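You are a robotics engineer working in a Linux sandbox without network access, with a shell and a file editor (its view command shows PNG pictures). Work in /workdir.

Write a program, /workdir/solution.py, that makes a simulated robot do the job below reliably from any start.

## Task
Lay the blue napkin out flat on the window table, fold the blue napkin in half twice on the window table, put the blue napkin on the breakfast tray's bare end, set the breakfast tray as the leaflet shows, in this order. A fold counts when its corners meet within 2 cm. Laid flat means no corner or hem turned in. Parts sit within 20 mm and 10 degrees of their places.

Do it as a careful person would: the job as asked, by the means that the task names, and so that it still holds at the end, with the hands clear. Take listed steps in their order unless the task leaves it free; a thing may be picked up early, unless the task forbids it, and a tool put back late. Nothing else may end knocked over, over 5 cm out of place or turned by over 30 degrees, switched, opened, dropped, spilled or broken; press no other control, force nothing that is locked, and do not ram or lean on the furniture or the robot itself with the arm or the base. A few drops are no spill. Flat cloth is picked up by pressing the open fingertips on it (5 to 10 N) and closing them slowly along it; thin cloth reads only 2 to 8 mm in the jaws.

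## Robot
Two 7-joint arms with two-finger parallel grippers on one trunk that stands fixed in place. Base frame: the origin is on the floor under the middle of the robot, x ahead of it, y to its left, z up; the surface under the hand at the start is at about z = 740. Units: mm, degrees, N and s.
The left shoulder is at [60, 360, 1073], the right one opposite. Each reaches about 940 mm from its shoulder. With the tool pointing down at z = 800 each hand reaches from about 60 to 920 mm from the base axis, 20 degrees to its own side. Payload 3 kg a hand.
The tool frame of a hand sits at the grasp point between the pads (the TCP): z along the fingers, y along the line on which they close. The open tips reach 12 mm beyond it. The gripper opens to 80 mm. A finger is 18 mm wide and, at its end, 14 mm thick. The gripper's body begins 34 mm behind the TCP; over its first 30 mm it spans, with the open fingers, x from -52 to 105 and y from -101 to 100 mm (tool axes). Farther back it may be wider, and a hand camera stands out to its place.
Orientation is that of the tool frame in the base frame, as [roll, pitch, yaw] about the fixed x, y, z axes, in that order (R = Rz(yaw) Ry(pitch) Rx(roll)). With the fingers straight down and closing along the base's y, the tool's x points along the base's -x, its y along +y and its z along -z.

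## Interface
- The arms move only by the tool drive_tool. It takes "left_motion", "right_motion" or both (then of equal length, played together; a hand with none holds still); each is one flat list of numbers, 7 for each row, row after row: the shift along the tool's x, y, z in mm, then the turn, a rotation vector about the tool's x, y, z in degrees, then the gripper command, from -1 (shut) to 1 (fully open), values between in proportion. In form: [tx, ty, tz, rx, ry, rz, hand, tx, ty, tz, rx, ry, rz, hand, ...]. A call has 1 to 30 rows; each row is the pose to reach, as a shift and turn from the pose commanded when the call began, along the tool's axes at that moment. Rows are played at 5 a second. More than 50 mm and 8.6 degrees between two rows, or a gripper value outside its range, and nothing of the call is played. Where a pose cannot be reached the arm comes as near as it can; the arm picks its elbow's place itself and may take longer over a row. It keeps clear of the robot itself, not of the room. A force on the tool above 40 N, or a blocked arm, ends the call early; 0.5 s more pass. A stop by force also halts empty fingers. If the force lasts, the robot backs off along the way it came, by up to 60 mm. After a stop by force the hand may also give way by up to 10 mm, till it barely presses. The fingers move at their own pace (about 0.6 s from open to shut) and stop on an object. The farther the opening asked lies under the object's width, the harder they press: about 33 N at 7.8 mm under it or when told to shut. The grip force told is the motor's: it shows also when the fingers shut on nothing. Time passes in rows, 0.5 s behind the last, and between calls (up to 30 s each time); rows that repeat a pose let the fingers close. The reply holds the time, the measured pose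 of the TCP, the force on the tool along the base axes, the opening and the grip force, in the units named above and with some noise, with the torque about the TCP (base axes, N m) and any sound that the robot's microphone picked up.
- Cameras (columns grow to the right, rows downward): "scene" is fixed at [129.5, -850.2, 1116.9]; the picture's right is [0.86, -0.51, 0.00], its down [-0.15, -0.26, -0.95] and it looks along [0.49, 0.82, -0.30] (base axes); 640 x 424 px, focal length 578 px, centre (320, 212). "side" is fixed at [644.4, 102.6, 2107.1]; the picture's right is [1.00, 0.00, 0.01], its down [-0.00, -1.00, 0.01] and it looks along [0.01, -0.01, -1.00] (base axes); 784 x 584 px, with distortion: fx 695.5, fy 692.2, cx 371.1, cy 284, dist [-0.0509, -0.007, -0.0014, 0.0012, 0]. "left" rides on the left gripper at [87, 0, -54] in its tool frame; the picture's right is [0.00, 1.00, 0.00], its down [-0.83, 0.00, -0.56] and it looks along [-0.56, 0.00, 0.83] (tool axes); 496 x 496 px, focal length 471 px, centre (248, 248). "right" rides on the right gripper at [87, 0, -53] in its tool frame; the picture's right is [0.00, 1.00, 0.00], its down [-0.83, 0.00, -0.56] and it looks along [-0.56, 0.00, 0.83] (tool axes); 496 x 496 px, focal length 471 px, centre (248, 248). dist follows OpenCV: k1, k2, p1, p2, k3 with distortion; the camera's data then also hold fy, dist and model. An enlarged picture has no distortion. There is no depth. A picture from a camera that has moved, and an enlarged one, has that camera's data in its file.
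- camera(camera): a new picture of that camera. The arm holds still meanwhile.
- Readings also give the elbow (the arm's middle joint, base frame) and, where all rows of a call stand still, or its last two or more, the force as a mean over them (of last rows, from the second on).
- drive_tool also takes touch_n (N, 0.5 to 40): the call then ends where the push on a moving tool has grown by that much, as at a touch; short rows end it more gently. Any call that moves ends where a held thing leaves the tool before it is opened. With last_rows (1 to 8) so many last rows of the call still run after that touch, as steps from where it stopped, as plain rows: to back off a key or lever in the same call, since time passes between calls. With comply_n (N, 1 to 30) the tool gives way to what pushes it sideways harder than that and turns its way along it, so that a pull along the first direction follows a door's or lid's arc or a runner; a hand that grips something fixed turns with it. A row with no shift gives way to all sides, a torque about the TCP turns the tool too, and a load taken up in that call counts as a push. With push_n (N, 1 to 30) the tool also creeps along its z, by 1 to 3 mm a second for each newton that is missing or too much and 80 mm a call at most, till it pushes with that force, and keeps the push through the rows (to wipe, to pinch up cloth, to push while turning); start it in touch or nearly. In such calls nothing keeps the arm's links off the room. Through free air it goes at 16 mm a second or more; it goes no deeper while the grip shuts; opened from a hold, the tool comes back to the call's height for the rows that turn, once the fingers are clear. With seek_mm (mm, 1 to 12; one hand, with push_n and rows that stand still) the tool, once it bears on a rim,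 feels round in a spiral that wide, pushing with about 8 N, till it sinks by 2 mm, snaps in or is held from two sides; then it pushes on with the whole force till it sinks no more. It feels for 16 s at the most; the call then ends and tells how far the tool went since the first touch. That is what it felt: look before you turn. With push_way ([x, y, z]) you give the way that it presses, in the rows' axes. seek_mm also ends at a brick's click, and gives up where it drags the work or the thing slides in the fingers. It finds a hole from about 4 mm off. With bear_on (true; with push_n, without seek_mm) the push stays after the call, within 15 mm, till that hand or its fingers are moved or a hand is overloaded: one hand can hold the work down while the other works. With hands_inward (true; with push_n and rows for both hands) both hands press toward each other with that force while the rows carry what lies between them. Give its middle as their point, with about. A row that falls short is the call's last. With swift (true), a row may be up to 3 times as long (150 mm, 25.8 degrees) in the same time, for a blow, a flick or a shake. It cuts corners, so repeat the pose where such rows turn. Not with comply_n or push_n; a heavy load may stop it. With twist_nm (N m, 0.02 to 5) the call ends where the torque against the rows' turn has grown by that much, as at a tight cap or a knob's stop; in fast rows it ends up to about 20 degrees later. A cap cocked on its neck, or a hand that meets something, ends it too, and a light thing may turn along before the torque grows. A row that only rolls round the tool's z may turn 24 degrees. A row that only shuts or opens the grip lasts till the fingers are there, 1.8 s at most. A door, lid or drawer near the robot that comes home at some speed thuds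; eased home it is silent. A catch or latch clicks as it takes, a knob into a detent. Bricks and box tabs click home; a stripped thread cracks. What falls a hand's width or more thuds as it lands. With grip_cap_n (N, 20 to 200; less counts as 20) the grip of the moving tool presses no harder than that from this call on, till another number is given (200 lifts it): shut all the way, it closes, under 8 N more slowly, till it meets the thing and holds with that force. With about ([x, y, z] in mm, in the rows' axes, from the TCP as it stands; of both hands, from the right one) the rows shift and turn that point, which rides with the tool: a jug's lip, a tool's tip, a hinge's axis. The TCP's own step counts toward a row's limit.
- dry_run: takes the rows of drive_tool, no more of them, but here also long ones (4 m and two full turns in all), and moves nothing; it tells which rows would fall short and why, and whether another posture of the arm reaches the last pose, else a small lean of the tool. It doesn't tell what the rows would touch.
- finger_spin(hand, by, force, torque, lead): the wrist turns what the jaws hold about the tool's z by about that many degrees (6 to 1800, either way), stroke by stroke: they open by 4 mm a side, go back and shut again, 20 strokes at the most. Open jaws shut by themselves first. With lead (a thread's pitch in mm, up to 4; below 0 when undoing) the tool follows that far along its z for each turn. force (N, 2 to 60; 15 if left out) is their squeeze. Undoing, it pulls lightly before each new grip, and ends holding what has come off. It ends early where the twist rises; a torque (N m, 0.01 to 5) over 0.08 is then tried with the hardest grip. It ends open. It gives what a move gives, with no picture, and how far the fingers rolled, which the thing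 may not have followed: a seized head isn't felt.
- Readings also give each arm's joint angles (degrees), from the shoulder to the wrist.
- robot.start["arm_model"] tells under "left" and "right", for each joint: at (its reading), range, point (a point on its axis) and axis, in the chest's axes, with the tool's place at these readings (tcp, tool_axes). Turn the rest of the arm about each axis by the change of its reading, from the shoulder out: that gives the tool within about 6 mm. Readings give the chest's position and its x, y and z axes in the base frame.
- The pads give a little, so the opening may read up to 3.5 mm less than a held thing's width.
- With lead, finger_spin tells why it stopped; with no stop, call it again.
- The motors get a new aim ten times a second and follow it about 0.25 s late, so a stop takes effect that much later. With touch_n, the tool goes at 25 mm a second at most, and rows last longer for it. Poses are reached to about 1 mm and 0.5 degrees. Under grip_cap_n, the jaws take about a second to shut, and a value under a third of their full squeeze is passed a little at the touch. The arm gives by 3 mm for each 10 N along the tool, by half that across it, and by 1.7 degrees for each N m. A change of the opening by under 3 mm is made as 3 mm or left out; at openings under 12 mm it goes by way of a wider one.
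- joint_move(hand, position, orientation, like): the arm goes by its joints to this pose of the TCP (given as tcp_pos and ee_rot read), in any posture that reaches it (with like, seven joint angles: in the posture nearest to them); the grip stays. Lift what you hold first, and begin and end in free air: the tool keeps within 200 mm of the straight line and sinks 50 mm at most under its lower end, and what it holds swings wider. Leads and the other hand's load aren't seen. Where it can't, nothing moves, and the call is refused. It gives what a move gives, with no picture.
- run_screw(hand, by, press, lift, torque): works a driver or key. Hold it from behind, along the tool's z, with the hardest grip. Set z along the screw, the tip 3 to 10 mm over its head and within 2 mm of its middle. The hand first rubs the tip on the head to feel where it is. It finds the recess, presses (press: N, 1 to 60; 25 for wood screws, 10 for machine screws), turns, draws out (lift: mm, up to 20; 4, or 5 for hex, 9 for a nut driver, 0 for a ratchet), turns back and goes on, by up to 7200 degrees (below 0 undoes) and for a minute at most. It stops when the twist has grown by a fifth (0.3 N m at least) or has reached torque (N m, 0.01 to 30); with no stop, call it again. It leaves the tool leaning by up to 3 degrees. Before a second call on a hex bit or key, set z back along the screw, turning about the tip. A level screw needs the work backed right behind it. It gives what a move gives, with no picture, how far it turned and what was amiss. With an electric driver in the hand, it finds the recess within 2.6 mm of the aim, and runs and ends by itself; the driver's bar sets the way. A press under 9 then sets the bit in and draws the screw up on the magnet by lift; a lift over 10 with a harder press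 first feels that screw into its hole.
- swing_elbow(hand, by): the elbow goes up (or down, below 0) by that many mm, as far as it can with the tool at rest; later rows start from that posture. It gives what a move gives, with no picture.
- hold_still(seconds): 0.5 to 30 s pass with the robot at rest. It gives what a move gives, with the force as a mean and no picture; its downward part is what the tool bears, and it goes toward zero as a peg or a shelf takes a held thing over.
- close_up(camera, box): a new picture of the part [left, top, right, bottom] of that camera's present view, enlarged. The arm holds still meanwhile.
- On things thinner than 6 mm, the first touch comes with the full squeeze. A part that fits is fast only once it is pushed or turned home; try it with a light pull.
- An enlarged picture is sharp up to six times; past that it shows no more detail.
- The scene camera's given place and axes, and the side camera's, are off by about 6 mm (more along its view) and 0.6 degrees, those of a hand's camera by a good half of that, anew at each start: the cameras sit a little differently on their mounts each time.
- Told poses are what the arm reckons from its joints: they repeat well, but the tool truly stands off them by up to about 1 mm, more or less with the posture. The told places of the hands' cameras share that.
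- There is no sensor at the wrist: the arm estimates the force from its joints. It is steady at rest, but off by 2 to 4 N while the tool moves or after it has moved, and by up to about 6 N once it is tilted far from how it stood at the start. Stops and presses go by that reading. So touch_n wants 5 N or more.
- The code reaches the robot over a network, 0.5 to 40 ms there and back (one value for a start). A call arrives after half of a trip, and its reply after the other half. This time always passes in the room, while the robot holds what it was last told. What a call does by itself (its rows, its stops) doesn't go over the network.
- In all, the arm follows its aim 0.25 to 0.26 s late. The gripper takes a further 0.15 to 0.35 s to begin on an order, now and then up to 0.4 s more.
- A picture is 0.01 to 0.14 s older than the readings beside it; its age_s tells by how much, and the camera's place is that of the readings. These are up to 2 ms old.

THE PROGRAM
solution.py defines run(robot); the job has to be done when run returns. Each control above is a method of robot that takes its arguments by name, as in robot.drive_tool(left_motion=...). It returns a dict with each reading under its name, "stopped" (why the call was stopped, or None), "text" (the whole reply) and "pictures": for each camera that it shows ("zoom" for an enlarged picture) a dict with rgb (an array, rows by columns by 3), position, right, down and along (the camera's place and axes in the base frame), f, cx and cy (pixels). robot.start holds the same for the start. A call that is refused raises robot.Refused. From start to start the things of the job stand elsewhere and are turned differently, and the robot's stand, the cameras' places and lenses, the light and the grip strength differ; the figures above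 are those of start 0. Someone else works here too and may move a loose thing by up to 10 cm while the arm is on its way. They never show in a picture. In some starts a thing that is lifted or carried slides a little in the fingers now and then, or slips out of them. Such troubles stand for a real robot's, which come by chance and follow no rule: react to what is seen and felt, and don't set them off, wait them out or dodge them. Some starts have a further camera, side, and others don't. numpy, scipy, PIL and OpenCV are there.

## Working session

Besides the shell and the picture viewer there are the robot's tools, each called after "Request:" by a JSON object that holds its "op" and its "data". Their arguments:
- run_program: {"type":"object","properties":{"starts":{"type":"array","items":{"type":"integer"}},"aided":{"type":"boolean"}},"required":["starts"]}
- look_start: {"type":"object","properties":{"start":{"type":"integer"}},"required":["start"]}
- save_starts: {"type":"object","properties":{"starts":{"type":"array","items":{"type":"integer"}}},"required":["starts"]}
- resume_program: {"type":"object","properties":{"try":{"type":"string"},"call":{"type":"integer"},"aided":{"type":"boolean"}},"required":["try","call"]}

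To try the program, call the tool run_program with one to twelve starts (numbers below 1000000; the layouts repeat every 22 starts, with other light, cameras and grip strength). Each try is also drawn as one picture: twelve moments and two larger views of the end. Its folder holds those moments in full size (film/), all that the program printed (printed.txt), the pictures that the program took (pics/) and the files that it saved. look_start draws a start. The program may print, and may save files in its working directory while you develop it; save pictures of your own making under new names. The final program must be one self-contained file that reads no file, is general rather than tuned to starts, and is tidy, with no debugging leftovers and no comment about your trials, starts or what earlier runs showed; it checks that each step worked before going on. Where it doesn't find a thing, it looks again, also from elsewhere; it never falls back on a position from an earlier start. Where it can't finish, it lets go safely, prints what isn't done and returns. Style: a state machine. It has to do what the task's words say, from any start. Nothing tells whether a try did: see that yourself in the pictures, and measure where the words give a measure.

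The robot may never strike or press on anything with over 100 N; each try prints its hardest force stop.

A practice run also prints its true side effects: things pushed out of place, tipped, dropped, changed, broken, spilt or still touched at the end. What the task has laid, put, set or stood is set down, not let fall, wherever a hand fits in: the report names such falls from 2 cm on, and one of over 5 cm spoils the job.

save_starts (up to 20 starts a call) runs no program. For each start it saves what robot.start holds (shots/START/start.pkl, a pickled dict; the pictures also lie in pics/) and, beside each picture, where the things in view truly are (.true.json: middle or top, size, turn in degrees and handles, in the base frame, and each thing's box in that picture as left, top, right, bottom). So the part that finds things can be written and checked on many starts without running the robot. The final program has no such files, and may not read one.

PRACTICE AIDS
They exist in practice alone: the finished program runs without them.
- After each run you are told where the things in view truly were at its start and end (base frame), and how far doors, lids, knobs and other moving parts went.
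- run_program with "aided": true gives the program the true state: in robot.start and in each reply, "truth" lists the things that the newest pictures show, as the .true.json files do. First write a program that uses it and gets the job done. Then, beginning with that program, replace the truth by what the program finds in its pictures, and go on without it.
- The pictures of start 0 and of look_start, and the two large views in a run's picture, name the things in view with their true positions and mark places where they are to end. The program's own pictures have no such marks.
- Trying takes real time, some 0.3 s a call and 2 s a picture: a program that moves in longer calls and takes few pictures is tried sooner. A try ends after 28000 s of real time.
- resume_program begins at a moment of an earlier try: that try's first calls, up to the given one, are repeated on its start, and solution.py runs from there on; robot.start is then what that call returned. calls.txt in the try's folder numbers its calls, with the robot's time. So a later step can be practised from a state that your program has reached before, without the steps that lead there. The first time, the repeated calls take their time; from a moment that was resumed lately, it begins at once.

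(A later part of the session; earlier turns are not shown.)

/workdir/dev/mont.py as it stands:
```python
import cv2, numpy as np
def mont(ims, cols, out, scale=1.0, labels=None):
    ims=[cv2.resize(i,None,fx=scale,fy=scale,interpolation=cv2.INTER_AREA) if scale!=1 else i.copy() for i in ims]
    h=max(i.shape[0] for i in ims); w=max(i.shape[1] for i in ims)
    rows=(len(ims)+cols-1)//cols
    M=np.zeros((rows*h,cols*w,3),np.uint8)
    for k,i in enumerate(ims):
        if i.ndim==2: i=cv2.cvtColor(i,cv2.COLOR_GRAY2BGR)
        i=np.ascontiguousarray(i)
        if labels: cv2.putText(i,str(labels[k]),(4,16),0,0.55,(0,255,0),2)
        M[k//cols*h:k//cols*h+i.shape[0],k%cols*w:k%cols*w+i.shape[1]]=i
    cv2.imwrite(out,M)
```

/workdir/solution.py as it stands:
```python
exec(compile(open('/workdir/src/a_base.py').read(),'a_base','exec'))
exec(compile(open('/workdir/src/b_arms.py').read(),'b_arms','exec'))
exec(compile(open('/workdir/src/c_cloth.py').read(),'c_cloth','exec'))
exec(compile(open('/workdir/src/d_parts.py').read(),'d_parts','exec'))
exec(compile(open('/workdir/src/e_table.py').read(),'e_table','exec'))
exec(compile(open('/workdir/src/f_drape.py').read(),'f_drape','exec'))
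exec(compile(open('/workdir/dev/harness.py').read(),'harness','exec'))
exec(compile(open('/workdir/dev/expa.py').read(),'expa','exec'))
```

```bash
cd /workdir; cat src/f_drape.py dev/expa.py dev/harness.py
```

```text
# ---------------------------------------------------------------- handling the napkin

class Draper:
    """Pinches, lays out, folds and carries the napkin."""

    PRESS = 8.0

    def __init__(self, workplace):
        self.place, self.arms = workplace, workplace.arms

    def point(self, x, y, z):
        """A point given from the table's front edge, the middle of its free part and its top."""
        return vec(self.place.edge + x, self.place.middle + y, TABLE + z)

    def outline(self, hand, z=TABLE + 1):
        place, view = self.place, self.arms.look(hand)
        if BOWL in place.things:
            bowl = place.things[BOWL]
            view.hide(bowl.place + 1.25 * (bowl.points() - bowl.place))
        outline = Outline(view, (place.edge - 12, place.middle - 270), (place.far + 30, place.tray.high[1] + 20), z)
        keep(outline, view) #D
        return outline

    def overview(self):
        self.place.withdraw(*HANDS, left=Pose(self.point(15, 20, 380)))
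        return self.outline("left")

    def stances(self, hand, point, closing, opening, turn=0.0):
        """The poses, best first and with their costs, in which level fingertips close along `closing`
        at the point, and from which the hand can still turn by `turn` degrees."""
        arms, found = self.arms, []
        bearing = arms.bearing(hand, point)
        for yaw, slant in itertools.product(azimuth(closing) + np.arange(-450, 451, 180), np.arange(-40, 41, 4)):
            pose = Pose(at(point, TABLE + 15), yaw, heading(yaw) * slant)
            if arms.reachable(hand, pose) and all(arms.can_roll(hand, Pose(pose.p, yaw + turn + play)) for play in (-15, 15)):
                room = self.place.clearance(pose, opening, self.place.others())
                if room > 2:
                    roll = abs(yaw + turn / 2 - bearing + 45 * SIDE[hand])
                    found.append((max(0, 14 - room) ** 2 / 14 + 0.005 * slant ** 2 + 0.01 * roll, pose))
        return sorted(found, key=lambda choice: choice[0])

    def stance_pair(self, points, closings, opening, turn=0.0):
        """Such poses for both hands that keep clear of each other, or None."""
        choices = [self.stances(hand, points[hand], closings[hand], opening, turn) for hand in HANDS]
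        for (_, left), (_, right) in sorted(itertools.product(*choices), key=lambda pair: pair[0][0] + pair[1][0]):
            if self.arms.apart(left, right):
                return {"left": left, "right": right}
        return None

    def touch_down(self, poses, opening, force):
        arms = self.arms
        self.place.approach({hand: pose.raised(50) for hand, pose in poses.items()}, opening)
        arms.move({hand: [pose] for hand, pose in poses.items()}, speed=150)
        if any(norm(arms.pose(hand).p - pose.p) > 9 for hand, pose in poses.items()):
            raise Setback("a hand has not come down on the napkin")
        for rows in (4, 3):
            arms.grip(list(poses), [opening] * rows, push_n=force)
            if min(arms.force(hand)[2] for hand in poses) > force - 2:
                break

    def pinch(self, poses, opening, toward=None, force=PRESS):
        """Presses the open fingertips on the cloth and shuts them; with `toward`, the finger on that
        side stays where it is. Tells whether all the hands hold cloth."""
        arms = self.arms
        self.touch_down(poses, opening, force)
        widths = np.linspace(opening, 0, 5)[1:]
        shifts = {hand: at(toward[hand], 0) if toward else np.zeros(3) for hand in poses}
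        rows = {hand: [arms.pose(hand).moved(shifts[hand] * (opening - width) / 2) for width in widths] for hand in poses}
        arms.play(rows, {hand: list(widths) for hand in poses}, push_n=force)
        arms.move({hand: [arms.pose(hand).raised(25)] for hand in poses}, speed=120, ease=0)
        log('pinched', opening, hands(), cloth()) #D
        return self.holds(*poses)

    def holds(self, *hands):
        return all(self.arms.opening[hand] == 0 and self.arms.width(hand) > 0.6 for hand in hands)

    def carry(self, stations, speed=200.0, ease=1, dwell=0):
        """Takes the napkin through the stations, each a pose for every hand that holds it."""
        arms, hands = self.arms, list(stations[0])
        rows = arms.rows_along({hand: [station[hand] for station in stations] for hand in hands}, speed, ease)
        rows = {hand: poses + poses[-1:] * dwell for hand, poses in rows.items()}
        for _ in range(3):
            stop = arms.play(rows, {hand: [0] * len(rows[hand]) for hand in hands})
            if not self.holds(*hands):
                raise Setback("the napkin has slipped out")
            if not stop:
                return
            reached = np.argmin([norm(pose.p - arms.pose(hands[0]).p) for pose in rows[hands[0]]])
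            rows = {hand: poses[reached:] for hand, poses in rows.items()}
        raise Setback(f"the napkin has not come along: {stop}")

    def let_go(self, *hands, opening=40):
        self.arms.grip(hands, [opening / 2, opening])
        self.arms.move({hand: [self.arms.pose(hand).raised(60)] for hand in hands})

    def put_down(self):
        """Lays down whatever the hands still hold, drawn out across the free part of the table."""
        arms, holder = self.arms, next((hand for hand in HANDS if self.holds(hand)), None)
        if holder:
            arms.grip([OTHER[holder]], [40])
            self.place.withdraw(OTHER[holder])
            here, side = arms.pose(holder), SIDE[holder]
            route = [Pose(self.point(320, 90 * side, 45), -30 * side)]
            if here.p[0] < self.place.edge + 200:
                route = [here.placed(at(here.p, TABLE + 420)), Pose(self.point(40, 0, 400), -30 * side)] + route
            arms.move({holder: route})
            self.let_go(holder)

    def pair(self, slack=3.0, least=0.0):
        """A function that gives poses for both hands as they now stand to each other, about a new
        middle and with the line between them turned to `angle`."""
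        now = {hand: self.arms.pose(hand) for hand in HANDS}
        line = now["left"].p - now["right"].p
        span = max(least, norm(line) - slack)

        def station(middle, angle=90.0, lean=0.0):
            spread = heading(angle) * max(0.0, 215 - span) / 6
            return {hand: Pose(middle + at(heading(angle) * SIDE[hand] * span / 2, 0), pose.yaw + angle - azimuth(line),
                               vec(lean, 0) - SIDE[hand] * spread) for hand, pose in now.items()}

        return station

    def lifted(self, height):
        return {hand: self.arms.pose(hand).raised(height) for hand in HANDS}

    def pinch_rim(self, hand, spots, turn=0.0, wanted=lambda pose, spot: True):
        """Pinches the rim at the first of the spots that the hand can get at."""
        other = self.arms.pose(OTHER[hand])
        for spot in spots:
            for opening, inset in ((48, 9), (64, 14)):
                stances = self.stances(hand, spot.point + spot.inward * (inset + opening / 2), spot.inward, opening, turn)
                pose = next((pose for _, pose in stances if wanted(pose, spot) and self.arms.apart(pose, other)), None)
                if pose is None:
                    break
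                if self.pinch({hand: pose}, opening, {hand: spot.inward}):
                    return spot
            if opening > 48:
                raise Setback("the pinch has missed the napkin")
        raise Setback("no place on the napkin's rim can be pinched")

    def watch(self):
        """The right hand's view of what trails from the left hand."""
        self.place.withdraw("right", right=Pose(self.point(15, -20, 360)))
        return self.outline("right")

    def draw_out(self, spots):
        """Hangs the napkin from one of the spots and draws it over the table's edge, so that a corner trails.
        Gives the outline and that corner."""
        self.pinch_rim("left", spots, wanted=lambda pose, spot: heading(pose.yaw - 90) @ spot.inward > 0)
        here = self.arms.pose("left")
        route = [here.raised(100), Pose(self.point(95, 10, 470), (here.yaw - 90) / 2, (15, -10)),
                 Pose(self.point(-75, -10, 455), -90), Pose(self.point(-75, -10, 290), -90),
                 Pose(self.point(135, 10, 270), -70), Pose(self.point(325, 240, 135), -40, (10, -25))]
        self.carry([{"left": pose} for pose in route[:2]], ease=2)
        self.carry([{"left": pose} for pose in route[2:]])
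        outline, held = self.watch(), self.arms.pose("left").p
        offsets = outline.points - held[:2]
        tip = outline.points[np.argmax(np.hypot(*offsets.T) * (offsets @ vec(0.6, 0.8) < 0))]
        log('drawn span', round(norm(at(tip, TABLE) - held)), 'tip', I(tip), hands(), cloth()) #D
        return outline, tip

    def take_side(self, outline, tip):
        """Pinches, with the right hand, a hem that runs from the trailing corner, as far up as it lies free.
        Gives the distance from that corner."""
        held = self.arms.pose("left").p[:2]
        right_side, choices = -across(unit(held - tip)), []
        for hem in outline.hems():
            start, end = sorted((hem.left, hem.right), key=lambda point: norm(point - tip))
            along = unit(end - start)
            if norm(start - tip) < 35:
                choices += [(reach + 40 * (along @ right_side > 0), Spot(start + along * reach + hem.inward * 10, -along))
                            for reach in np.arange(hem.length - 5, 85, -30)]
        rim = outline.rim[outline.sure]
        for point in rim[np.abs(np.hypot(*(rim - tip).T) - 75) < 0.7]:
            aside, inward = (point - tip) @ right_side, outline.spot(point, 18).inward
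            back = across(inward) * np.sign(across(inward) @ (tip - point))
            choices.append((abs(aside) + 15 * (aside > 0), Spot(point + inward * 11 - back * 33, back)))
        spots = [spot for _, spot in sorted(choices, key=lambda choice: -choice[0]) if spot.point[0] > self.place.edge + 20]
        spot = self.pinch_rim("right", spots, turn=45)
        log('side', round(norm(spot.point - tip)), I(spot.point), 'aside', I((spot.point - tip) @ right_side)) #D
        return norm(spot.point - tip)

    def open_up(self):
        """Lays the napkin with both hands and lets go with the right, so that a neighbour of the
        corner in the left hand trails."""
        arms, station = self.arms, self.pair(slack=8)
        self.carry([self.lifted(90), station(self.point(60, 10, 310))], ease=2, dwell=1)
        end = station(self.point(300, 10, 110), lean=15)
        self.carry([station(self.point(-45, 10, 300)), station(self.point(-45, 10, 190)), station(self.point(110, 10, 160)), end], 180)
        log('opened', hands(), cloth()) #D
        arms.move({"right": [end["right"].moved(vec(0, 15, -45))]})
        arms.grip(["right"], [40])
        left = Pose(end["left"].p + vec(5, 20, 0), end["left"].yaw, (10, -28))
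        arms.move({"right": [arms.pose("right").raised(70)], "left": [left]})

    def take_neighbour(self):
        """Pinches, with the right hand, a corner next to the one in the left hand."""
        outline, held = self.watch(), self.arms.pose("left").p
        tips = [tip for tip in outline.tips() if tip.point[0] < held[0] - 110 and outline.wedge(tip.point)[0] < 130]
        tips.sort(key=lambda tip: abs(norm(at(tip.point, TABLE) - held) - 285))
        log('neighbours', [(I(t.point), round(norm(at(t.point, TABLE) - held))) for t in tips]) #D
        self.pinch_rim("right", [tip for tip in tips if norm(at(tip.point, TABLE) - held) < 345], turn=50)

    def take_hem(self, hem, style="d"):
        """Pinches both ends of a hem; tells whether the hands can get at them."""
        along, opening = unit(hem.left - hem.right), 48
        ends = {"left": hem.left, "right": hem.right}
        if hem.length < 280:
            style = "x"
        inward = {hand: {"d": unit(hem.inward - along * SIDE[hand]), "x": hem.inward, "y": -along * SIDE[hand]}[style] for hand in HANDS}
        aside = {hand: {"d": 0, "x": -along * SIDE[hand] * 13, "y": hem.inward * 12}[style] for hand in HANDS}
        points = {hand: ends[hand] + aside[hand] + inward[hand] * (9 + opening / 2) for hand in HANDS}
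        poses = self.stance_pair(points, inward, opening, 90 - azimuth(along))
        if poses is None:
            return False
        if not self.pinch(poses, opening, inward):
            for hand in HANDS:
                if not self.holds(hand):
                    wider = poses[hand].moved(at(inward[hand] * 13, 0))
                    if not self.pinch({hand: wider}, 64, inward):
                        raise Setback("the pinch has missed the napkin")
        return True

    def lay_away(self, least=0.0):
        """Draws the napkin over the table's edge, so that the hem opposite the held one lies free."""
        station = self.pair(least=least)
        self.carry([self.lifted(100), station(self.point(110, 10, 345))], ease=2, dwell=1)
        self.carry([station(self.point(x, 10, z)) for x, z in ((-55, 335), (-55, 170), (125, 100), (315, 35))], speed=170)
        log('laid away', hands(), cloth()) #D
        self.let_go(*HANDS)

    def lay_toward(self, least=0.0):
        """Lays the napkin from the far side, and leaves the held hem hanging over the table's edge."""
        station = self.pair(least=least)
        self.carry([self.lifted(100), station(self.point(200, 10, 345), lean=15)], ease=2, dwell=1)
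        self.carry([station(self.point(x, 10, z), lean=lean) for x, z, lean in
                    ((350, 330, 38), (345, 295, 38), (95, 55, 10), (-20, 28, 0))], speed=150)
        log('laid toward', hands(), cloth()) #D
        self.let_go(*HANDS)

    def slide(self, hem, single=False):
        """Presses on the far hem and draws the napkin away from the table's edge, to the middle."""
        arms, along, middle = self.arms, unit(hem.left - hem.right), (hem.left + hem.right) / 2 + hem.inward * 32
        goal = self.point(CLOTH - 18, 8, 0)[:2]
        alone = min(HANDS, key=lambda hand: norm(goal - arms.shoulder[hand][:2]))
        both = {hand: SIDE[hand] * (hem.length / 2 - 17) for hand in HANDS}
        for offsets, opening, angles in ((both, 0, range(0, 180, 20)), ({alone: 0}, 80, (90, 80, 100)))[int(single):]:
            stances = {hand: [stance for angle in angles for stance in self.stances(hand, goal + vec(0, offset), heading(angle), opening)]
                       for hand, offset in offsets.items()}
            if all(stances.values()):
                break
        else:
            raise Setback("the hands cannot get at the napkin's far hem")
        ends = {hand: min(choices, key=lambda choice: choice[0])[1] for hand, choices in stances.items()}
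        starts = {hand: end.placed(at(middle + along * offsets[hand], end.p[2])) for hand, end in ends.items()}
        log('slide', [I([*p.p, p.yaw, *p.lean]) for p in starts.values()]) #D
        self.touch_down(starts, opening, 7)
        count = int(max(norm(ends[hand].p - starts[hand].p) for hand in ends) / 14) + 1
        rows = {hand: [arms.pose(hand).moved((ends[hand].p - starts[hand].p) * (i + 1) / count) for i in range(count)] for hand in ends}
        arms.play(rows, {hand: [opening] * count for hand in ends}, push_n=7)
        log('slid', hands(), cloth()) #D
        arms.move({hand: [arms.pose(hand).raised(50)] for hand in ends})

    def take_middle(self, sheet, opening, insets, turn, bias=0.0, force=PRESS):
        """Pinches the middles of the sheet's left and right edges."""
        points = {hand: sheet.middle_of(SIDE[hand]) - across(sheet.along) * SIDE[hand] * insets[hand] + sheet.along * bias
                  for hand in HANDS}
        poses = self.stance_pair(points, dict.fromkeys(HANDS, sheet.along), opening, turn - azimuth(sheet.along))
        if poses is None:
            raise Setback("the hands cannot get at the napkin's middle")
        log('middles', I(list(points.values())), [I([p.yaw, *p.lean]) for p in poses.values()], cloth()) #D
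        if not self.pinch(poses, opening, force=force):
            raise Setback("the pinch has missed the napkin")

    def fold_once(self, sheet):
        """Lifts the napkin by its middle line, so that the halves hang together, and lays them down crosswise."""
        side = 1 if self.place.middle > 0 else -1
        self.take_middle(sheet, 56, dict(left=11, right=11), -90 * side)
        station, start, end = self.pair(slack=4), at(sheet.centre, TABLE + 190), self.point(182, -85 * side, 190)
        self.carry([self.lifted(150)] + [station(start + (end - start) * t, 90 - 90 * side * t, 10 * t) for t in np.linspace(0, 1, 7)[1:]])
        self.carry([station(self.point(182, y * side, z), 90 - 90 * side, 10) for y, z in ((-70, 155), (60, 35), (105, 20))], 150)
        log('fold1 laid', hands(), cloth()) #D
        self.let_go(*HANDS, opening=30)

    def fold_again(self, sheet):
        self.take_middle(sheet, 79, dict(left=13, right=15), 0, bias=-4, force=9)
        station = self.pair(slack=2)
        self.carry([self.lifted(150)], 120)
        self.carry([station(self.point(x, 30, z)) for x, z in ((35, 195), (50, 155), (170, 43), (240, 27))], 120)
        log('fold2 laid', hands(), cloth()) #D
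        self.let_go(*HANDS)

    def shift(self, sheet, goal, floor):
        """Carries the folded napkin by its far edge and lays it with its middle at `goal`."""
        along = self.place.tray.along
        stances = self.stances("left", sheet.centre + sheet.along * (sheet.size[0] / 2 - 24), sheet.along, 64)
        if not stances or not self.pinch({"left": stances[0][1]}, 64, force=9):
            raise Setback("the pinch has missed the napkin")
        here = self.arms.pose("left")
        yaw = here.yaw + azimuth(along) - azimuth(sheet.along)
        self.carry([{"left": here.raised(150)}], 120)
        self.carry([{"left": Pose(at(goal + along * x, floor + z), yaw)} for x, z in ((-105, 193), (-95, 153), (8, 48), (40, 25))], 130)
        log('shift laid', hands(), cloth()) #D
        self.let_go("left", opening=50)
def sheet(o):
    s=Sheet(o); return f"size {I(s.size)} span {I(s.span)} sides {I(s.sides)} diag {I(s.diagonals)} dent {s.dent:.0f} c {I(s.centre)} a{azimuth(s.along):.0f} flat {s.is_flat()}"
def gaps():
    c=true_corners(); return I(sorted(norm(c[i]-c[j]) for i in range(4) for j in range(i)))
def setup(robot):
    a=Arms(robot); w=Workplace(a); d=Draper(w)
    a.move({h:[w.lookout(h)] for h in HANDS})
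    for h in HANDS: a.calibrate(h)
    w.see_edge(w.see_tray()); w.withdraw(*HANDS)
    m=[a.calibrate(h) for h in HANDS]; w.see_edge(w.see_tray())
    w.see_crockery('right',*w.board_area(),[BOWL,CUP,EGG,POT,LID])
    return a,w,d
def folds(a,w,d,o):
    d.fold_once(Sheet(o)); o=d.overview(); log('FOLD1',sheet(o),'gaps',gaps(),cloth())
    d.fold_again(Sheet(o)); o=d.overview(); log('FOLD2',sheet(o),'gaps',gaps(),cloth())
    g=w.tray.point((-72,0)); d.shift(Sheet(o),g,Tray.FLOOR); w.withdraw('left'); o=d.outline('left',749); log('TRAY',I(g),sheet(o),'gaps',gaps(),cloth())
def run(robot):
    a,w,d=setup(robot); style='dx'[START%2]; direct=(START//2)%3==0
    log('survey edge',w.edge,'mid',round(w.middle),'style',style,'direct',direct)
    last=None; misses=0
    def finish(least=0):
        d.lay_toward(least); o=d.overview(); log('HUNG',sheet(o),cloth())
        far=[h for h in o.hems() if h.inward[0]<-0.8 and h.length>200]
        if far: d.slide(max(far,key=lambda h:h.length),START%4==1)
        else: log('no far hem')
    while a.now['clock']<140:
        try:
            o=d.overview(); H=sorted(o.hems(),key=lambda h:-h.length-40*h.inward[0]); log('LOOK after',last,sheet(o),'true',gaps(),cloth())
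            if Sheet(o).is_flat(): return folds(a,w,d,o)
            log('hems',[(round(h.length),round(azimuth(h.inward))) for h in H])
            H=[h for h in H if h.length>160 and abs(h.inward[0])>0.45]
            near=[h for h in H if h.length>300 and h.inward[0]>0.7]
            if near and last=='away' and d.take_hem(near[0],style):
                last='toward'; finish(); continue
            if any(d.take_hem(h,style) for h in H):
                last='away'; d.lay_away(); continue
            spots=o.tips()+[Spot(o.points.mean(0)+vec(0,30),vec(0,-1))]
            if last=='short': spots.sort(key=lambda s:norm(s.point-tip)>40)
            else: k=misses%min(3,len(spots)); spots=spots[k:]+spots[:k]; misses+=1
            last='draw'; o,tip=d.draw_out(spots)
            if norm(at(tip,TABLE)-a.pose('left').p)<345: last='short'; d.put_down(); continue
            least=0
            if d.take_side(o,tip)<240: d.open_up(); d.take_neighbour(); least=235
            if direct: last='toward0'; finish(least)
            else: last='away'; d.lay_away(least)
        except Setback as e:
            log('SETBACK',e,hands()); last=None; d.put_down()
    o=d.overview(); log('LOOK after',last,sheet(o),'true',gaps(),cloth())
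import os,pickle,time
_f=open('log.txt','a'); _A=[None]; _n=[0]; _T={}
START=int(os.getcwd().split('start')[-1]) if 'start' in os.getcwd() else 0
I=lambda v:' '.join(str(int(round(x))) for x in np.ravel(v))
TN={'bowl':'coffee bowl','egg cup':'egg cup','egg':'boiled egg','butter pot':'butter pot','lid':'butter pot lid'}
def show(t):
    if t is None: return 'none'
    s=f"{t.shape.name}[{I(t.place)} t{norm(t.tilt):.0f} s{t.score:.2f}"; tr=_T.get(TN.get(t.shape.name))
    if tr: s+=f" err {' '.join(f'{x:.1f}' for x in t.at_height(t.shape.height/2)-tr['centre'])} T{tr['tilt']}"
    return s+']'
def log(*a):
    b=_A[0]; print(f"#{_n[0]} {b.now['clock']:.0f}s",*a,file=_f,flush=True)
def hands():
    b=_A[0]; return ' '.join(f"{h[0].upper()}[{I(b.pose(h).p)}|{b.pose(h).yaw:.0f}] w{b.width(h)} fz{b.force(h)[2]:.0f}" for h in HANDS)
def cloth():
    n=_T.get('blue napkin'); return ('| '+', '.join(I(c) for c in n['own_corners'])+f" open {n['lies_open']}") if n else ''
def true_corners(): return np.array(_T['blue napkin']['own_corners'],float)
def save(name,rgb): cv2.imwrite(f'{name}{_n[0]:03d}.png',np.ascontiguousarray(rgb[...,::-1]))
_fixed={}
def zoom(P,half,c='scene'):
    b=_A[0]
    if c not in _fixed: _fixed[c]=(b.robot.start.get('pictures') or {}).get(c) or b.call('camera',camera=c)['pictures'][c]
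    k=View(_fixed[c]); u=k.pixels(P); r=half*k.scale(np.array(P,float)); W,H=k.size
    try: b.call('close_up',camera=c,box=[int(v) for v in[max(0,u[0]-r),max(0,u[1]-r),min(W,u[0]+r),min(H,u[1]+r)]])
    except b.robot.Refused: pass
_call=Arms.call; _init=Arms.__init__
def init(s,robot):
    _init(s,robot); _A[0]=s
    for t in robot.start.get('truth') or []: _T[t['name']]=t
def call(s,control,**a):
    r=_call(s,control,**a); _n[0]+=1
    for t in r.get('truth') or []: _T[t['name']]=t
    if r.get('stopped') and 'as much as was asked' not in r['stopped']: log('  STOP',r['stopped'],hands())
    if control=='drive_tool':
        extra=[l for l in r['text'].split('\n') if not l.startswith(('clock','left_','right_','chest','left joints','right joints','stopped','stops so far'))]
        if extra: log('  NOTE',extra)
    for k,p in (r.get('pictures') or {}).items():
        pickle.dump(dict(pic=p,truth=list(_T.values()),cam=a.get('camera'),mount=dict(s.mount_error),now={k:v for k,v in s.now.items() if k not in('pictures','truth','arm_model','text')}),open(f'p{_n[0]:03d}_{k}.pkl','wb'))
    return r
Arms.call=call; Arms.__init__=init
def keep(o,v):
    im=o.sample(v.rgb); im[~o.seen]//=3; im[o.mask&~ndimage.binary_erosion(o.mask)]=(255,0,0); save('o',im)
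```

```bash
cd /workdir; cat src/e_table.py
```

```text
# ---------------------------------------------------------------- the workplace

class Workplace:
    """What is known of the table: its front edge, the tray with its mats, and the crockery."""

    BOARD = 22.0

    def __init__(self, arms):
        self.arms = arms
        self.tray = None
        self.mats = {}
        self.things = {}
        self.edge = self.middle = self.far = None

    def lookout(self, hand):
        """Where a hand waits out of the way, with its side of the table in view."""
        if self.tray is None:
            return Pose((450, 330 * SIDE[hand], 1150))
        return Pose((490, self.tray.centre[1] - 10, 1100) if hand == "left" else (470, self.middle - 320, 1120))

    def approach(self, goals, opening):
        """Takes empty hands to their goals by a way above everything on the table."""
        routes = {}
        for hand, goal in goals.items():
            here = self.arms.pose(hand)
            safe = TABLE + 115 if norm((goal.p - here.p)[:2]) > 40 else 0
            routes[hand] = [here.raised(max(0, safe - here.p[2])), goal.raised(max(0, safe - goal.p[2])), goal]
        self.arms.move(routes, opening={hand: opening for hand in goals})

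    def withdraw(self, *hands, **poses):
        self.approach({hand: poses.get(hand) or self.lookout(hand) for hand in hands}, 80)

    def clearance(self, pose, opening, obstacles, load=None):
        """The least distance from a hand, and from what it carries, to the things around."""
        body = pose.carry(HAND_BODY)
        points = np.vstack([body] + [pose.carry(finger(opening, side)) for side in (-1, 1)])
        floor = np.where(body[:, 0] < self.edge - 12, 0, TABLE + np.where(body[:, 1] < self.middle - 165, self.BOARD, 8))
        room = min((body[:, 2] - floor).min(), self.far + 10 - points[:, 0].max(), self.tray.rim_gap(points))
        if load:
            points = np.vstack([points, load.points()])
        return min([room] + [thing.gap(points) for thing in obstacles])

    def see_tray(self):
        view = self.arms.look("left")
        tray = Tray(view)
        if not (300 < tray.length < 430 and 200 < tray.width < 300):
            raise Setback("the tray is not wholly in sight")
        self.tray = tray
        return view

    def see_edge(self, view):
        """The table's front edge: where the dark floor gives way to the light top."""
        top = TopView(view, (380, self.tray.low[1] - 100), (self.tray.low[0] - 8, self.tray.high[1]), TABLE)
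        light = np.median(top.sample(view.channels[..., 0]), 1)
        rise = (light[8:] - light[:-8]) * top.seen.mean(1).round()[:-8]
        self.edge = float(top.xy[np.argmax(rise) + 8, 0, 0])
        self.middle, self.far = self.tray.low[1] - 200, self.tray.high[0] + 35

    def mat_area(self):
        return np.vstack([at(self.tray.point((x, y)), z) for x, y, z in block((-5, 200), (-135, 135), (TABLE, TABLE + 80))])

    def see_mats(self):
        """The leaflet puts the bowl on the big mat, the egg cup on the small mat at the tray's end
        and the butter pot on the other."""
        view = self.arms.look("left", self.mat_area())
        big, small = ([mat for mat in shape.search(view, self.tray.low, self.tray.high, Tray.FLOOR, sink=0.5, tilting=0)
                       if mat.score > 0.42] for shape in (BIG_MAT, SMALL_MAT))
        if len(big) < 1 or len(small) < 2:
            raise Setback("the mats are not all in sight")
        inner, outer = sorted((self.tray.local(mat.place[:2]) for mat in small[:2]), key=lambda local: local[0])
        self.mats = {BOWL: self.tray.local(big[0].place[:2]), CUP: outer, POT: inner}

    def see_crockery(self, hand, low, high, shapes):
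        """Looks for the shapes in an area; gives those that are found."""
        view = self.arms.look(hand, block((low[0], high[0]), (low[1], high[1]), (TABLE, TABLE + 50)))
        choices = []
        for shape in shapes:
            known = self.things.get(shape)
            again = known and shape.fit(view, known.state, play=3)
            still_there = again and again.score > max(0.45, min(known.score, 0.7) - 0.12)
            choices.append([again] if still_there else shape.search(view, low, high, TABLE + 6))
        found = tell_apart(choices)
        self.things.update(found)
        log('crockery', *[show(t) for t in found.values()]) #D
        return found

    def board_area(self):
        return vec(self.edge, self.middle - 530), vec(self.far - 20, self.middle - 110)

    def others(self, *shapes):
        return [thing for shape, thing in self.things.items() if shape not in shapes]


# ---------------------------------------------------------------- handling the crockery

Grip = namedtuple("Grip", "height radius wall opening width force")
GRIPS = {
    BOWL: Grip(height=52, radius=49.4, wall=9, opening=36, width=3.5, force=200),
    CUP: Grip(height=41, radius=0, wall=0, opening=68, width=48, force=200),
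    EGG: Grip(height=30, radius=0, wall=0, opening=62, width=42, force=20),
    POT: Grip(height=35, radius=0, wall=0, opening=70, width=50, force=200),
    LID: Grip(height=29, radius=0, wall=0, opening=38, width=17, force=200),
}
SEATS = {EGG: (CUP, 19.0), LID: (POT, 34.0)}


class Hold:
    """A thing and the pose of the hand that has it."""

    def __init__(self, pose, thing):
        self.pose, self.thing = pose, thing

    def thing_at(self, pose):
        turn = pose.axes @ self.pose.axes.T
        return Thing(self.thing.shape, (*(pose.p + turn @ (self.thing.place - self.pose.p)), *slope(turn @ self.thing.up)))

    def pose_for(self, goal, yaw_change):
        """The pose that makes the thing stand like `goal`."""
        turn = goal.axes @ spin(yaw_change) @ self.thing.axes.T
        return Pose.from_axes(goal.place + turn @ (self.pose.p - self.thing.place), turn @ self.pose.axes,
                              self.pose.yaw + yaw_change)


class Handler:
    """Picks up, carries and sets down crockery with one hand."""

    HOVER = 55.0

    def __init__(self, hand, workplace):
        self.hand, self.place, self.arms = hand, workplace, workplace.arms

    def move(self, *route, **options):
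        return self.arms.move({self.hand: route}, **options)

    def clearance(self, pose, opening, obstacles, load=None):
        body = pose.carry(HAND_BODY)
        points = np.vstack([body] + [pose.carry(finger(opening, side)) for side in (-1, 1)])
        room = min(body[:, 2].min() - Tray.RIM, points[:, 2].min() - TABLE, self.place.far - points[:, 0].max() + 10)
        if load:
            points = np.vstack([points, load.points()])
        return min([room] + [thing.gap(points) for thing in obstacles])

    def awkwardness(self, pose, shape, obstacles):
        """Infinite for a pose out of reach; large where the hand comes near to something."""
        arms, hand = self.arms, self.hand
        if not (arms.reachable(hand, pose) and arms.reachable(hand, pose.raised(self.HOVER))):
            return np.inf
        room = self.clearance(pose, GRIPS[shape].opening, obstacles)
        roll = abs(pose.yaw - arms.bearing(hand, pose.p) + 20 * SIDE[hand])
        return max(0, 14 - room) ** 2 / 14 + 0.1 * norm(pose.lean) + 0.01 * roll

    def grasps(self, thing):
        grip, bearing = GRIPS[thing.shape], self.arms.bearing(self.hand, thing.place)
        for yaw in 15.0 * (round(bearing / 15) - SIDE[self.hand] * np.arange(-7, 13)):
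            forward = heading(yaw) * np.sign(heading(yaw) @ heading(bearing))
            for slant, side in itertools.product((0, 7, 14, 20, 27), (-1, 1) if grip.radius else (0,)):
                radial = heading(yaw + 90) * side
                local = Pose(at(radial * grip.radius, grip.height - thing.shape.level), yaw, forward * slant - radial * grip.wall)
                yield Pose.from_axes(thing.place + thing.axes @ local.p, thing.axes @ local.axes, yaw)

    def setting(self, hold, goal, yaw_changes=(0, -30, 30, -60, 60, -100, 100, -150, 150)):
        """The best pose in which to set the held thing down like `goal`, and its cost."""
        shape = goal.shape
        obstacles = self.place.others(shape, SEATS.get(shape, (None,))[0])
        poses = [(hold.pose_for(goal, change), change) for change in yaw_changes]
        return min(((self.awkwardness(pose, shape, obstacles) + 0.01 * abs(change), pose) for pose, change in poses),
                   key=lambda choice: choice[0])

    def plan(self, thing, goal, near=None):
        """The grasp that serves best for both ends of the way, or None."""
        obstacles = self.place.others(thing.shape, SEATS.get(thing.shape, (None,))[0] if norm(thing.place - goal.place) < 20 else None)
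        choices = [(self.awkwardness(pose, thing.shape, obstacles) + (0.05 * abs(pose.yaw - near.yaw) if near else 0), pose)
                   for pose in self.grasps(thing)]
        best, least = None, 40.0
        for cost, pose in sorted(choices, key=lambda choice: choice[0]):
            if cost < least:
                cost += self.setting(Hold(pose, thing), goal)[0]
                if cost < least:
                    best, least = pose, cost
        log('plan', self.hand, best and I([*best.p, best.yaw, *best.lean]), round(least, 1)) #D
        return best

    def see(self, view, thing):
        """The thing in a close picture, at its expected place or moved."""
        shape = thing.shape
        fits = [shape.fit(view, thing.state, play=5, sink=12)]
        if fits[0].score < 0.55:
            floor = np.clip(thing.at_height(0)[2], TABLE + 6, None)
            fits += shape.search(view, thing.place[:2] - 110, thing.place[:2] + 110, floor)
        fits = [fit for fit in fits if all(norm(fit.place - other.place) > 22 for other in self.place.others(shape))]
        best = max(fits, key=lambda fit: fit.score, default=None)
        log('see', show(best)) #D
        if best is None or best.score < 0.4:
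            del self.place.things[shape]
            raise Setback(f"the {shape.name} is not where it was")
        self.place.things[shape] = best
        return best

    def pick(self, shape, goal):
        arms, hand, grip = self.arms, self.hand, GRIPS[shape]
        thing, grasp = self.place.things[shape], None
        for _ in range(4):
            aimed, grasp = grasp, self.plan(thing, goal, grasp)
            if grasp is None:
                raise Setback(f"there is no room to grasp the {shape.name}")
            if aimed and norm(aimed.p - grasp.p) < 14 and norm(aimed.axes - grasp.axes) < 0.3:
                break
            hover, here = grasp.moved(thing.up * self.HOVER), arms.pose(hand)
            safe = max(TABLE + 115, hover.p[2] + 10)
            self.move(here.raised(max(0, safe - here.p[2])), hover.raised(safe - hover.p[2]), hover, opening={hand: 80})
            thing = self.see(arms.look(hand), thing)
        self.move(grasp.moved(thing.up * 42), opening={hand: grip.opening}, dwell=1, grip_cap_n=grip.force)
        if self.move(grasp, ease=0, touch_n=9) and norm(arms.pose(hand).p - grasp.p) > 4:
            self.move(arms.pose(hand).moved(thing.up * self.HOVER))
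            raise Setback(f"the fingers met something at the {shape.name}")
        arms.grip([hand], [grip.width + 6, 0, 0])
        log('grasped', shape.name) #D
        if not self.has(shape):
            self.let_go(shape)
            raise Setback(f"the {shape.name} was missed")
        lateral = arms.pose(hand).axes[:, 1]
        shift = 0 if grip.radius else lateral * ((arms.pose(hand).p - thing.at_height(grip.height)) @ lateral)
        return Hold(arms.pose(hand), Thing(shape, (*(thing.place + shift), *thing.tilt)))

    def has(self, shape):
        width = GRIPS[shape].width
        return max(0.6, width - 7) < self.arms.width(self.hand) < width + 5

    def let_go(self, shape):
        arms, grip = self.arms, GRIPS[shape]
        arms.grip([self.hand], [grip.width + 4, grip.width + 4, grip.opening])
        self.move(arms.pose(self.hand).raised(self.HOVER), speed=120, grip_cap_n=200)

    def check(self, shape):
        if not self.has(shape):
            self.place.things.pop(shape, None)
            raise Setback(f"the {shape.name} has slipped out")

    def carry(self, hold, goal, rise):
        """Brings the thing to `rise` mm over its goal, as low as the things between allow."""
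        shape, start = goal.shape, hold.pose
        end = self.setting(hold, goal)[1]
        for level in TABLE + np.arange(36, 150, 12):
            lifted = start.raised(max(16, level - hold.thing.points()[:, 2].min()))
            over = end.raised(max(rise, level - goal.at_height(0)[2]))
            way = [lifted.toward(over, t) for t in np.linspace(0.08, 0.92, 20)]
            if min(self.clearance(pose, GRIPS[shape].width, self.place.others(shape), hold.thing_at(pose)) for pose in way) > 11:
                break
        log('carry level', level) #D
        self.move(lifted, over, speed=150, ease=2)
        self.check(shape)

    def see_held(self, view, hold):
        """The hold as the picture shows it, in case the thing has slid down or swung in the fingers."""
        pose = self.arms.pose(self.hand)
        expected = hold.thing_at(pose)
        states = []
        for slide, swing in itertools.product(np.arange(-2, 12.1, 0.5), range(-24, 25, 2)):
            turn = Rotation.from_rotvec(pose.axes[:, 1] * swing, degrees=True).as_matrix()
            states.append((*(pose.p + turn @ (expected.place - pose.p - vec(0, 0, slide))), *slope(turn @ expected.up)))
        states = np.array(states)
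        scores = expected.shape.match(view, states, 3.0)
        near = (np.hypot(*(states[:, 3:] - expected.tilt).T) < 5) & (np.abs(states[:, 2] - expected.place[2]) < 2.1)
        seen = Thing(expected.shape, states[np.argmax(scores)], scores.max())
        log('held', show(seen), 'expected', show(expected), round(scores[near].max(), 2)) #D
        return Hold(pose, seen if seen.score > max(0.4, scores[near].max() + 0.12) else expected)

    def put(self, hold, goal, support=None):
        arms, hand, shape = self.arms, self.hand, goal.shape
        self.carry(hold, goal, 48 if support else 25)
        view = arms.look(hand)
        hold = self.see_held(view, hold)
        if support:
            view.hide(hold.thing.points())
            goal = self.seat(shape, self.see(view, support))
        end = self.setting(hold, goal, (0, -15, 15, -30, 30))[1]
        self.move(end.raised(25 if support else 15), end.raised(12), speed=80)
        self.check(shape)
        self.move(end.raised(-2), speed=10, ease=0, touch_n=6)
        log('down', shape.name, round(arms.pose(hand).p[2] - end.p[2], 1)) #D
        self.place.things[shape] = hold.thing_at(arms.pose(hand))
        self.let_go(shape)
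        log('put', show(self.place.things[shape])) #D

    @staticmethod
    def seat(shape, support):
        return Thing(shape, (*support.at_height(SEATS[shape][1] + shape.level), *support.tilt))
```

```bash
cd /workdir; cat dev/sum.py dev/at.py dev/pk.py dev/mk.py; python dev/sum.py 018; ls runs | tail -20; ls runs/018_start4
```

```text
import sys,glob,re
run=sys.argv[1]; only=[int(a) for a in sys.argv[2:]]
for d in sorted(glob.glob(f'/workdir/runs/{run}_start*'),key=lambda d:int(d.split('start')[1])):
    S=int(d.split('start')[1]); out=[]
    if only and S not in only: continue
    for l in open(d+'/log.txt'):
        m=re.match(r'#(\d+) (\d+)s (.*)',l.strip())
        if not m: continue
        n,t,r=m.groups(); op=re.search(r'open ([\d.]+)',r); op=op.group(1).lstrip('0') if op else ''
        if r.startswith('LOOK'): out.append(f"| #{n} {t}s LOOK{op}"+('FLAT' if 'flat True' in r else ''))
        elif r.startswith('drawn'): out.append('draw'+r.split()[2])
        elif r.startswith('side'): out.append('side'+r.split()[1]+'/'+r.split()[-1])
        elif r.startswith('opened'): out.append('open'+op)
        elif r.startswith('hems') and r!='hems []': out.append(r[4:].replace(' ',''))
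        elif r.startswith('laid'): out.append(r.split()[1]+op)
        elif r.startswith('slid '): out.append('slid'+op)
        elif r.startswith('pinched') and re.search(r' w0\.[0-5] ',r): out.append('miss')
        elif r.startswith('SETBACK'): out.append('SB:'+re.sub(r' L\[.*','',r[8:]).replace("the napkin",'').replace('place on','').replace("'s rim can be pinched",'pl')[:34])
        elif r.startswith('STOP'): out.append('STOP:'+r[20:70])
        elif r.startswith(('FOLD','TRAY')): out.append(r.split()[0]+'g'+re.search(r'gaps ([\d ]+)',r).group(1).strip().replace(' ',','))
        elif r.startswith('NOTE'): out.append('note')
        elif r.startswith('no far'): out.append('nofar')
    print(S,' '.join(out))
# usage: at.py RUN cols scale regex offset kind : for each log line matching regex '#n ...' show picture number n+offset (first at/after)
import sys,glob,re,cv2,os,pickle
sys.path.insert(0,'/workdir/dev')
from mont import mont
run,cols,sc,rx,kind=sys.argv[1],int(sys.argv[2]),float(sys.argv[3]),sys.argv[4],sys.argv[5]
only=[int(a) for a in sys.argv[6:]]
ims=[];lab=[]
for d in sorted(glob.glob(f'/workdir/runs/{run}_start*'),key=lambda d:int(d.split('start')[1])):
    S=int(d.split('start')[1])
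    if only and S not in only: continue
    for l in open(d+'/log.txt'):
        m=re.match(r'#(\d+) ',l)
        if m and re.search(rx,l):
            n=int(m.group(1))
            fs=sorted(glob.glob(d+('/o*.png' if kind=='o' else f'/p*_{kind}.pkl')))
            fs=[f for f in fs if int(re.search(r'(\d{3})',os.path.basename(f)).group(1))>=n]
            if fs:
                f=fs[0]; im=cv2.imread(f) if kind=='o' else pickle.load(open(f,'rb'))['pic']['rgb'][...,::-1]
                H=int(470*sc); ims.append(cv2.resize(im,(int(im.shape[1]*H/im.shape[0]),H),interpolation=cv2.INTER_AREA)); lab.append(f'{S}:{os.path.basename(f)[:4]}')
mont(ims,cols,'/workdir/view/a.png',1,lab); print(len(ims))
import sys,glob,pickle,cv2,os
sys.path.insert(0,'/workdir/dev')
from mont import mont
def load(f): return pickle.load(open(f,'rb'))
if __name__=='__main__':
    cols=int(sys.argv[1]); sc=float(sys.argv[2]); fs=[]
    for a in sys.argv[3:]:
        r,p=a.split('/'); fs+=sorted(glob.glob(f'/workdir/runs/{r}/{p}'+('' if '.' in p else '*.pkl')))
    ims=[load(f)['pic']['rgb'][...,::-1] if f.endswith('pkl') else cv2.imread(f) for f in fs]
    H=int(496*sc); ims=[cv2.resize(i,(int(i.shape[1]*H/i.shape[0]),H),interpolation=cv2.INTER_AREA) for i in ims]
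    ims=[i[:,max(0,(i.shape[1]-int(H*1.15))//2):][:,:int(H*1.15)] for i in ims] if len(set(i.shape[1] for i in ims))>1 else ims
    mont(ims,cols,'/workdir/view/a.png',1,[f.split('/')[-2].split('start')[1]+':'+os.path.basename(f)[:-4] for f in fs]); print(len(fs))
import sys
parts=sys.argv[1].split(',')
s=''.join(f"exec(compile(open('/workdir/src/{p}.py').read(),'{p}','exec'))\n" for p in parts)
s+="".join(f"exec(compile(open('/workdir/dev/{p}.py').read(),'{p}','exec'))\n" for p in ['harness']+sys.argv[2:])
open('/workdir/solution.py','w').write(s)
0 | #12 10s LOOK.17 draw312 | #28 40s LOOK.3 [(154,0),(84,95)] draw335 | #44 71s LOOK.3 [(125,-68)] draw420 side147/-95 open.32 toward.73 slid.84 | #83 159s LOOK.84
1 | #12 11s LOOK.21 draw360 side196/105 open.44 toward.63 slid.66 | #51 90s LOOK.66 [(250,90),(232,-91),(266,178),(223,-95),(61,1)] away.83 | #62 116s LOOK.85 [(319,1),(310,91),(259,-90),(280,-179)] toward.84 slid.88 | #80 151s LOOK.88
2 | #12 11s LOOK.2 draw332 | #29 47s LOOK.27 draw343 | #45 78s LOOK.38 [(158,-23),(153,71)] draw340 | #61 112s LOOK.29 [(155,88),(91,-9)] draw198 | #77 150s LOOK.17
3 | #12 13s LOOK.21 draw370 side127/-44 open.32 miss away.35 | #50 100s LOOK.42 [(278,81)] draw306 | #66 130s LOOK.26 draw318 | #82 160s LOOK.25
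4 | #12 13s LOOK.2 draw284 | #28 43s LOOK.27 [(130,22),(124,127)] draw387 side143/90 open.54 away.81 | #60 117s LOOK.82 [(323,0),(269,4),(293,92),(279,-91),(288,-174),(280,-171)] toward.9 slid.97 | #80 164s LOOK.97
5 | #12 10s LOOK.2 miss draw179 | #33 46s LOOK.13 SB: is not in sight | #49 79s LOOK.12 draw202 | #65 112s LOOK.15 draw230 | #81 146s LOOK.21
6 | #12 11s LOOK.2 miss draw314 | #33 47s LOOK.27 draw272 | #49 78s LOOK.22 [(104,-34),(108,70)] draw185 | #65 110s LOOK.17 draw275 | #81 144s LOOK.21
7 | #12 11s LOOK.21 draw397 side282/170 toward.71 slid.92 | #39 66s LOOK.92 [(330,86),(330,-94),(330,-95),(271,-5),(271,-7),(303,176),(291,174)] away.77 | #50 90s LOOK.82 [(302,-3),(305,87),(292,-93),(243,-176),(166,177)] toward.79 slid.92 | #68 127s LOOK.92 [(295,-2),(295,-4),(335,-92),(333,89),(300,176),(300,178)] away.78 | #79 152s LOOK.81
8 | #12 10s LOOK.2 draw386 side282/170 away.43 | #32 53s LOOK.45 [(304,-171),(244,108)] draw377 side143/93 open.26 SB:no  pl | #62 114s LOOK.29 draw330 | #78 146s LOOK.29
9 | #12 12s LOOK.2 draw305 | #28 43s LOOK.28 [(153,-34)] draw304 | #44 74s LOOK.24 [(93,13)] draw396 side97/46 open.31 SB:no  pl | #72 135s LOOK.37 draw326 | #88 166s LOOK.33
10 | #12 13s LOOK.2 draw328 | #28 45s LOOK.34 [(117,146)] draw393 side102/59 open.44 miss away.75 | #65 129s LOOK.78 [(278,-1),(257,4),(286,-91),(269,95),(253,179),(166,-173)] away.82 | #76 154s LOOK.87
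11 | #12 10s LOOK.21 draw372 side162/81 open.47 away.62 | #44 82s LOOK.68 [(242,-16),(263,80),(227,-20),(211,86)] away.69 | #55 109s LOOK.75 [(280,5),(299,-90),(282,92),(283,94),(238,-87),(203,-176)] away.69 | #66 139s LOOK.73 [(287,4),(297,-86),(280,95),(282,179)] away.72 | #77 164s LOOK.76
016_start60
016_start61
016_start63
016_start64
016_start65
017_start0
017_start4
017_start8
018_start0
018_start1
018_start10
018_start11
018_start2
018_start3
018_start4
018_start5
018_start6
018_start7
018_start8
018_start9
calls.txt
film
film.png
log.txt
o012.png
o021.png
o028.png
o037.png
o049.png
o060.png
o071.png
o080.png
p002_left.pkl
p003_right.pkl
p004_left.pkl
p006_left.pkl
p007_right.pkl
p008_left.pkl
p009_right.pkl
p010_zoom.pkl
p012_left.pkl
p021_right.pkl
p028_left.pkl
p037_right.pkl
p049_right.pkl
p060_left.pkl
p071_left.pkl
p080_left.pkl
pics
printed.txt
solution.py
```

```bash
cd /workdir; python dev/pk.py 4 0.9 018_start4/o060.png 018_start4/o071.png 018_start4/o080.png 018_start7/o039.png 018_start7/o050.png 018_start7/o068.png 018_start1/o062.png 018_start1/o080.png 018_start0/o083.png 018_start10/o076.png 018_start11/o066.png 018_start11/o077.png; cat runs/018_start4/log.txt | cut -c1-260
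```

```text
12
#10 5s crockery bowl[778 -133 813 t1 s0.75 err 1.0 2.0 0.5 T0] egg cup[734 -295 781 t0 s0.55 err 1.6 2.0 -0.8 T0] egg[747 -232 762 t0 s0.67 err 13.1 0.5 -13.9 T0] butter pot[591 -50 779 t0 s0.77 err 3.0 2.3 -1.0 T0] lid[678 -147 762 t0 s0.53 err 1.2 2.0 1.0 T0
#10 5s survey edge 522.0 mid 154 style d direct False
#12 13s LOOK after None size 148 159 span 192 184 sides 172 130 145 129 diag 230 174 dent 20 c 790 134 a24 flat False true 45 89 113 127 201 215 | 773 172 741, 819 248 751, 734 66 741, 690 76 746 open 0.2
#12 13s hems []
#17 22s pinched 48 L[832 122 778|-57] w1.7 fz-1 R[470 -165 1120|-0] w79.9 fz0 | 775 173 741, 819 247 752, 740 52 741, 688 72 747 open 0.21
#21 33s drawn span 284 tip 681 207 L[848 392 875|-40] w1.7 fz1 R[536 134 1100|0] w79.9 fz1 | 677 200 741, 784 273 750, 858 295 764, 741 185 743 open 0.3
#28 43s LOOK after short size 210 131 span 253 176 sides 129 230 56 262 diag 248 272 dent 30 c 762 288 a22 flat False true 65 82 100 130 163 208 | 677 200 741, 785 273 747, 865 288 741, 740 184 743 open 0.27
#28 43s hems [(130, 22), (124, 127)]
#33 55s pinched 48 L[749 248 774|-187] w2.2 fz-0 R[470 -167 1120|-0] w79.9 fz0 | 701 210 741, 783 272 747, 865 288 741, 744 239 745 open 0.24
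#37 66s drawn span 387 tip 580 148 L[846 395 874|-40] w2.2 fz0 R[536 134 1099|-0] w79.9 fz1 | 719 242 741, 576 142 741, 738 255 741, 859 390 847 open 0.52
#42 75s pinched 48 L[846 395 874|-40] w2.2 fz1 R[665 159 775|89] w1.8 fz-1 | 724 248 743, 572 145 741, 735 243 741, 859 389 847 open 0.49
#42 75s side 143 722 157 aside 90
#44 83s opened L[822 316 851|-3] w2.2 fz-1 R[823 11 851|126] w1.8 fz1 | 765 110 741, 847 -9 751, 606 191 741, 832 326 823 open 0.54
#49 91s neighbours [('612 202', 277)]
#54 101s pinched 48 L[827 337 850|-3] w2.2 fz0 R[669 196 774|83] w1.7 fz0 | 773 129 741, 829 -46 741, 661 189 750, 835 333 821 open 0.62
#56 110s laid away L[836 282 774|46] w2.2 fz1 R[838 48 775|131] w1.7 fz-1 | 573 335 741, 582 3 748, 855 41 758, 829 291 747 open 0.81
#60 117s LOOK after away size 282 323 span 302 332 sides 329 289 318 276 diag 422 436 dent 16 c 718 171 a2 flat False true 252 273 274 332 383 416 | 573 335 741, 582 3 748, 855 29 741, 823 300 741 open 0.82
#60 117s hems [(323, 0), (269, 4), (293, 92), (279, -91), (288, -174), (280, -171)]
#65 127s pinched 48 L[620 292 775|-135] w2.0 fz0 R[625 50 775|136] w2.1 fz0 | 603 304 756, 613 35 743, 855 26 741, 822 300 741 open 0.75
#67 136s laid toward L[503 284 768|-136] w1.8 fz0 R[504 44 767|134] w2.1 fz1 | 510 284 735, 489 33 734, 784 -8 743, 739 270 751 open 0.9
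#71 143s HUNG size 271 326 span 287 334 sides 317 267 330 233 diag 394 422 dent 23 c 655 156 a0 flat False | 514 320 688, 509 5 678, 783 -8 743, 739 270 751 open 0.82
#71 143s slide ['754 259 755 -50 0 0', '751 11 755 210 31 18']
#76 155s slid L[829 286 754|-50] w0.0 fz7 R[830 37 756|210] w0.0 fz4 | 543 358 745, 514 38 747, 844 16 740, 812 296 741 open 0.97
#80 164s LOOK after toward size 332 322 span 339 336 sides 321 327 285 313 diag 430 450 dent 20 c 693 185 a-4 flat False true 275 282 321 330 393 455 | 543 358 745, 514 38 747, 843 16 744, 811 296 746 open 0.97
```

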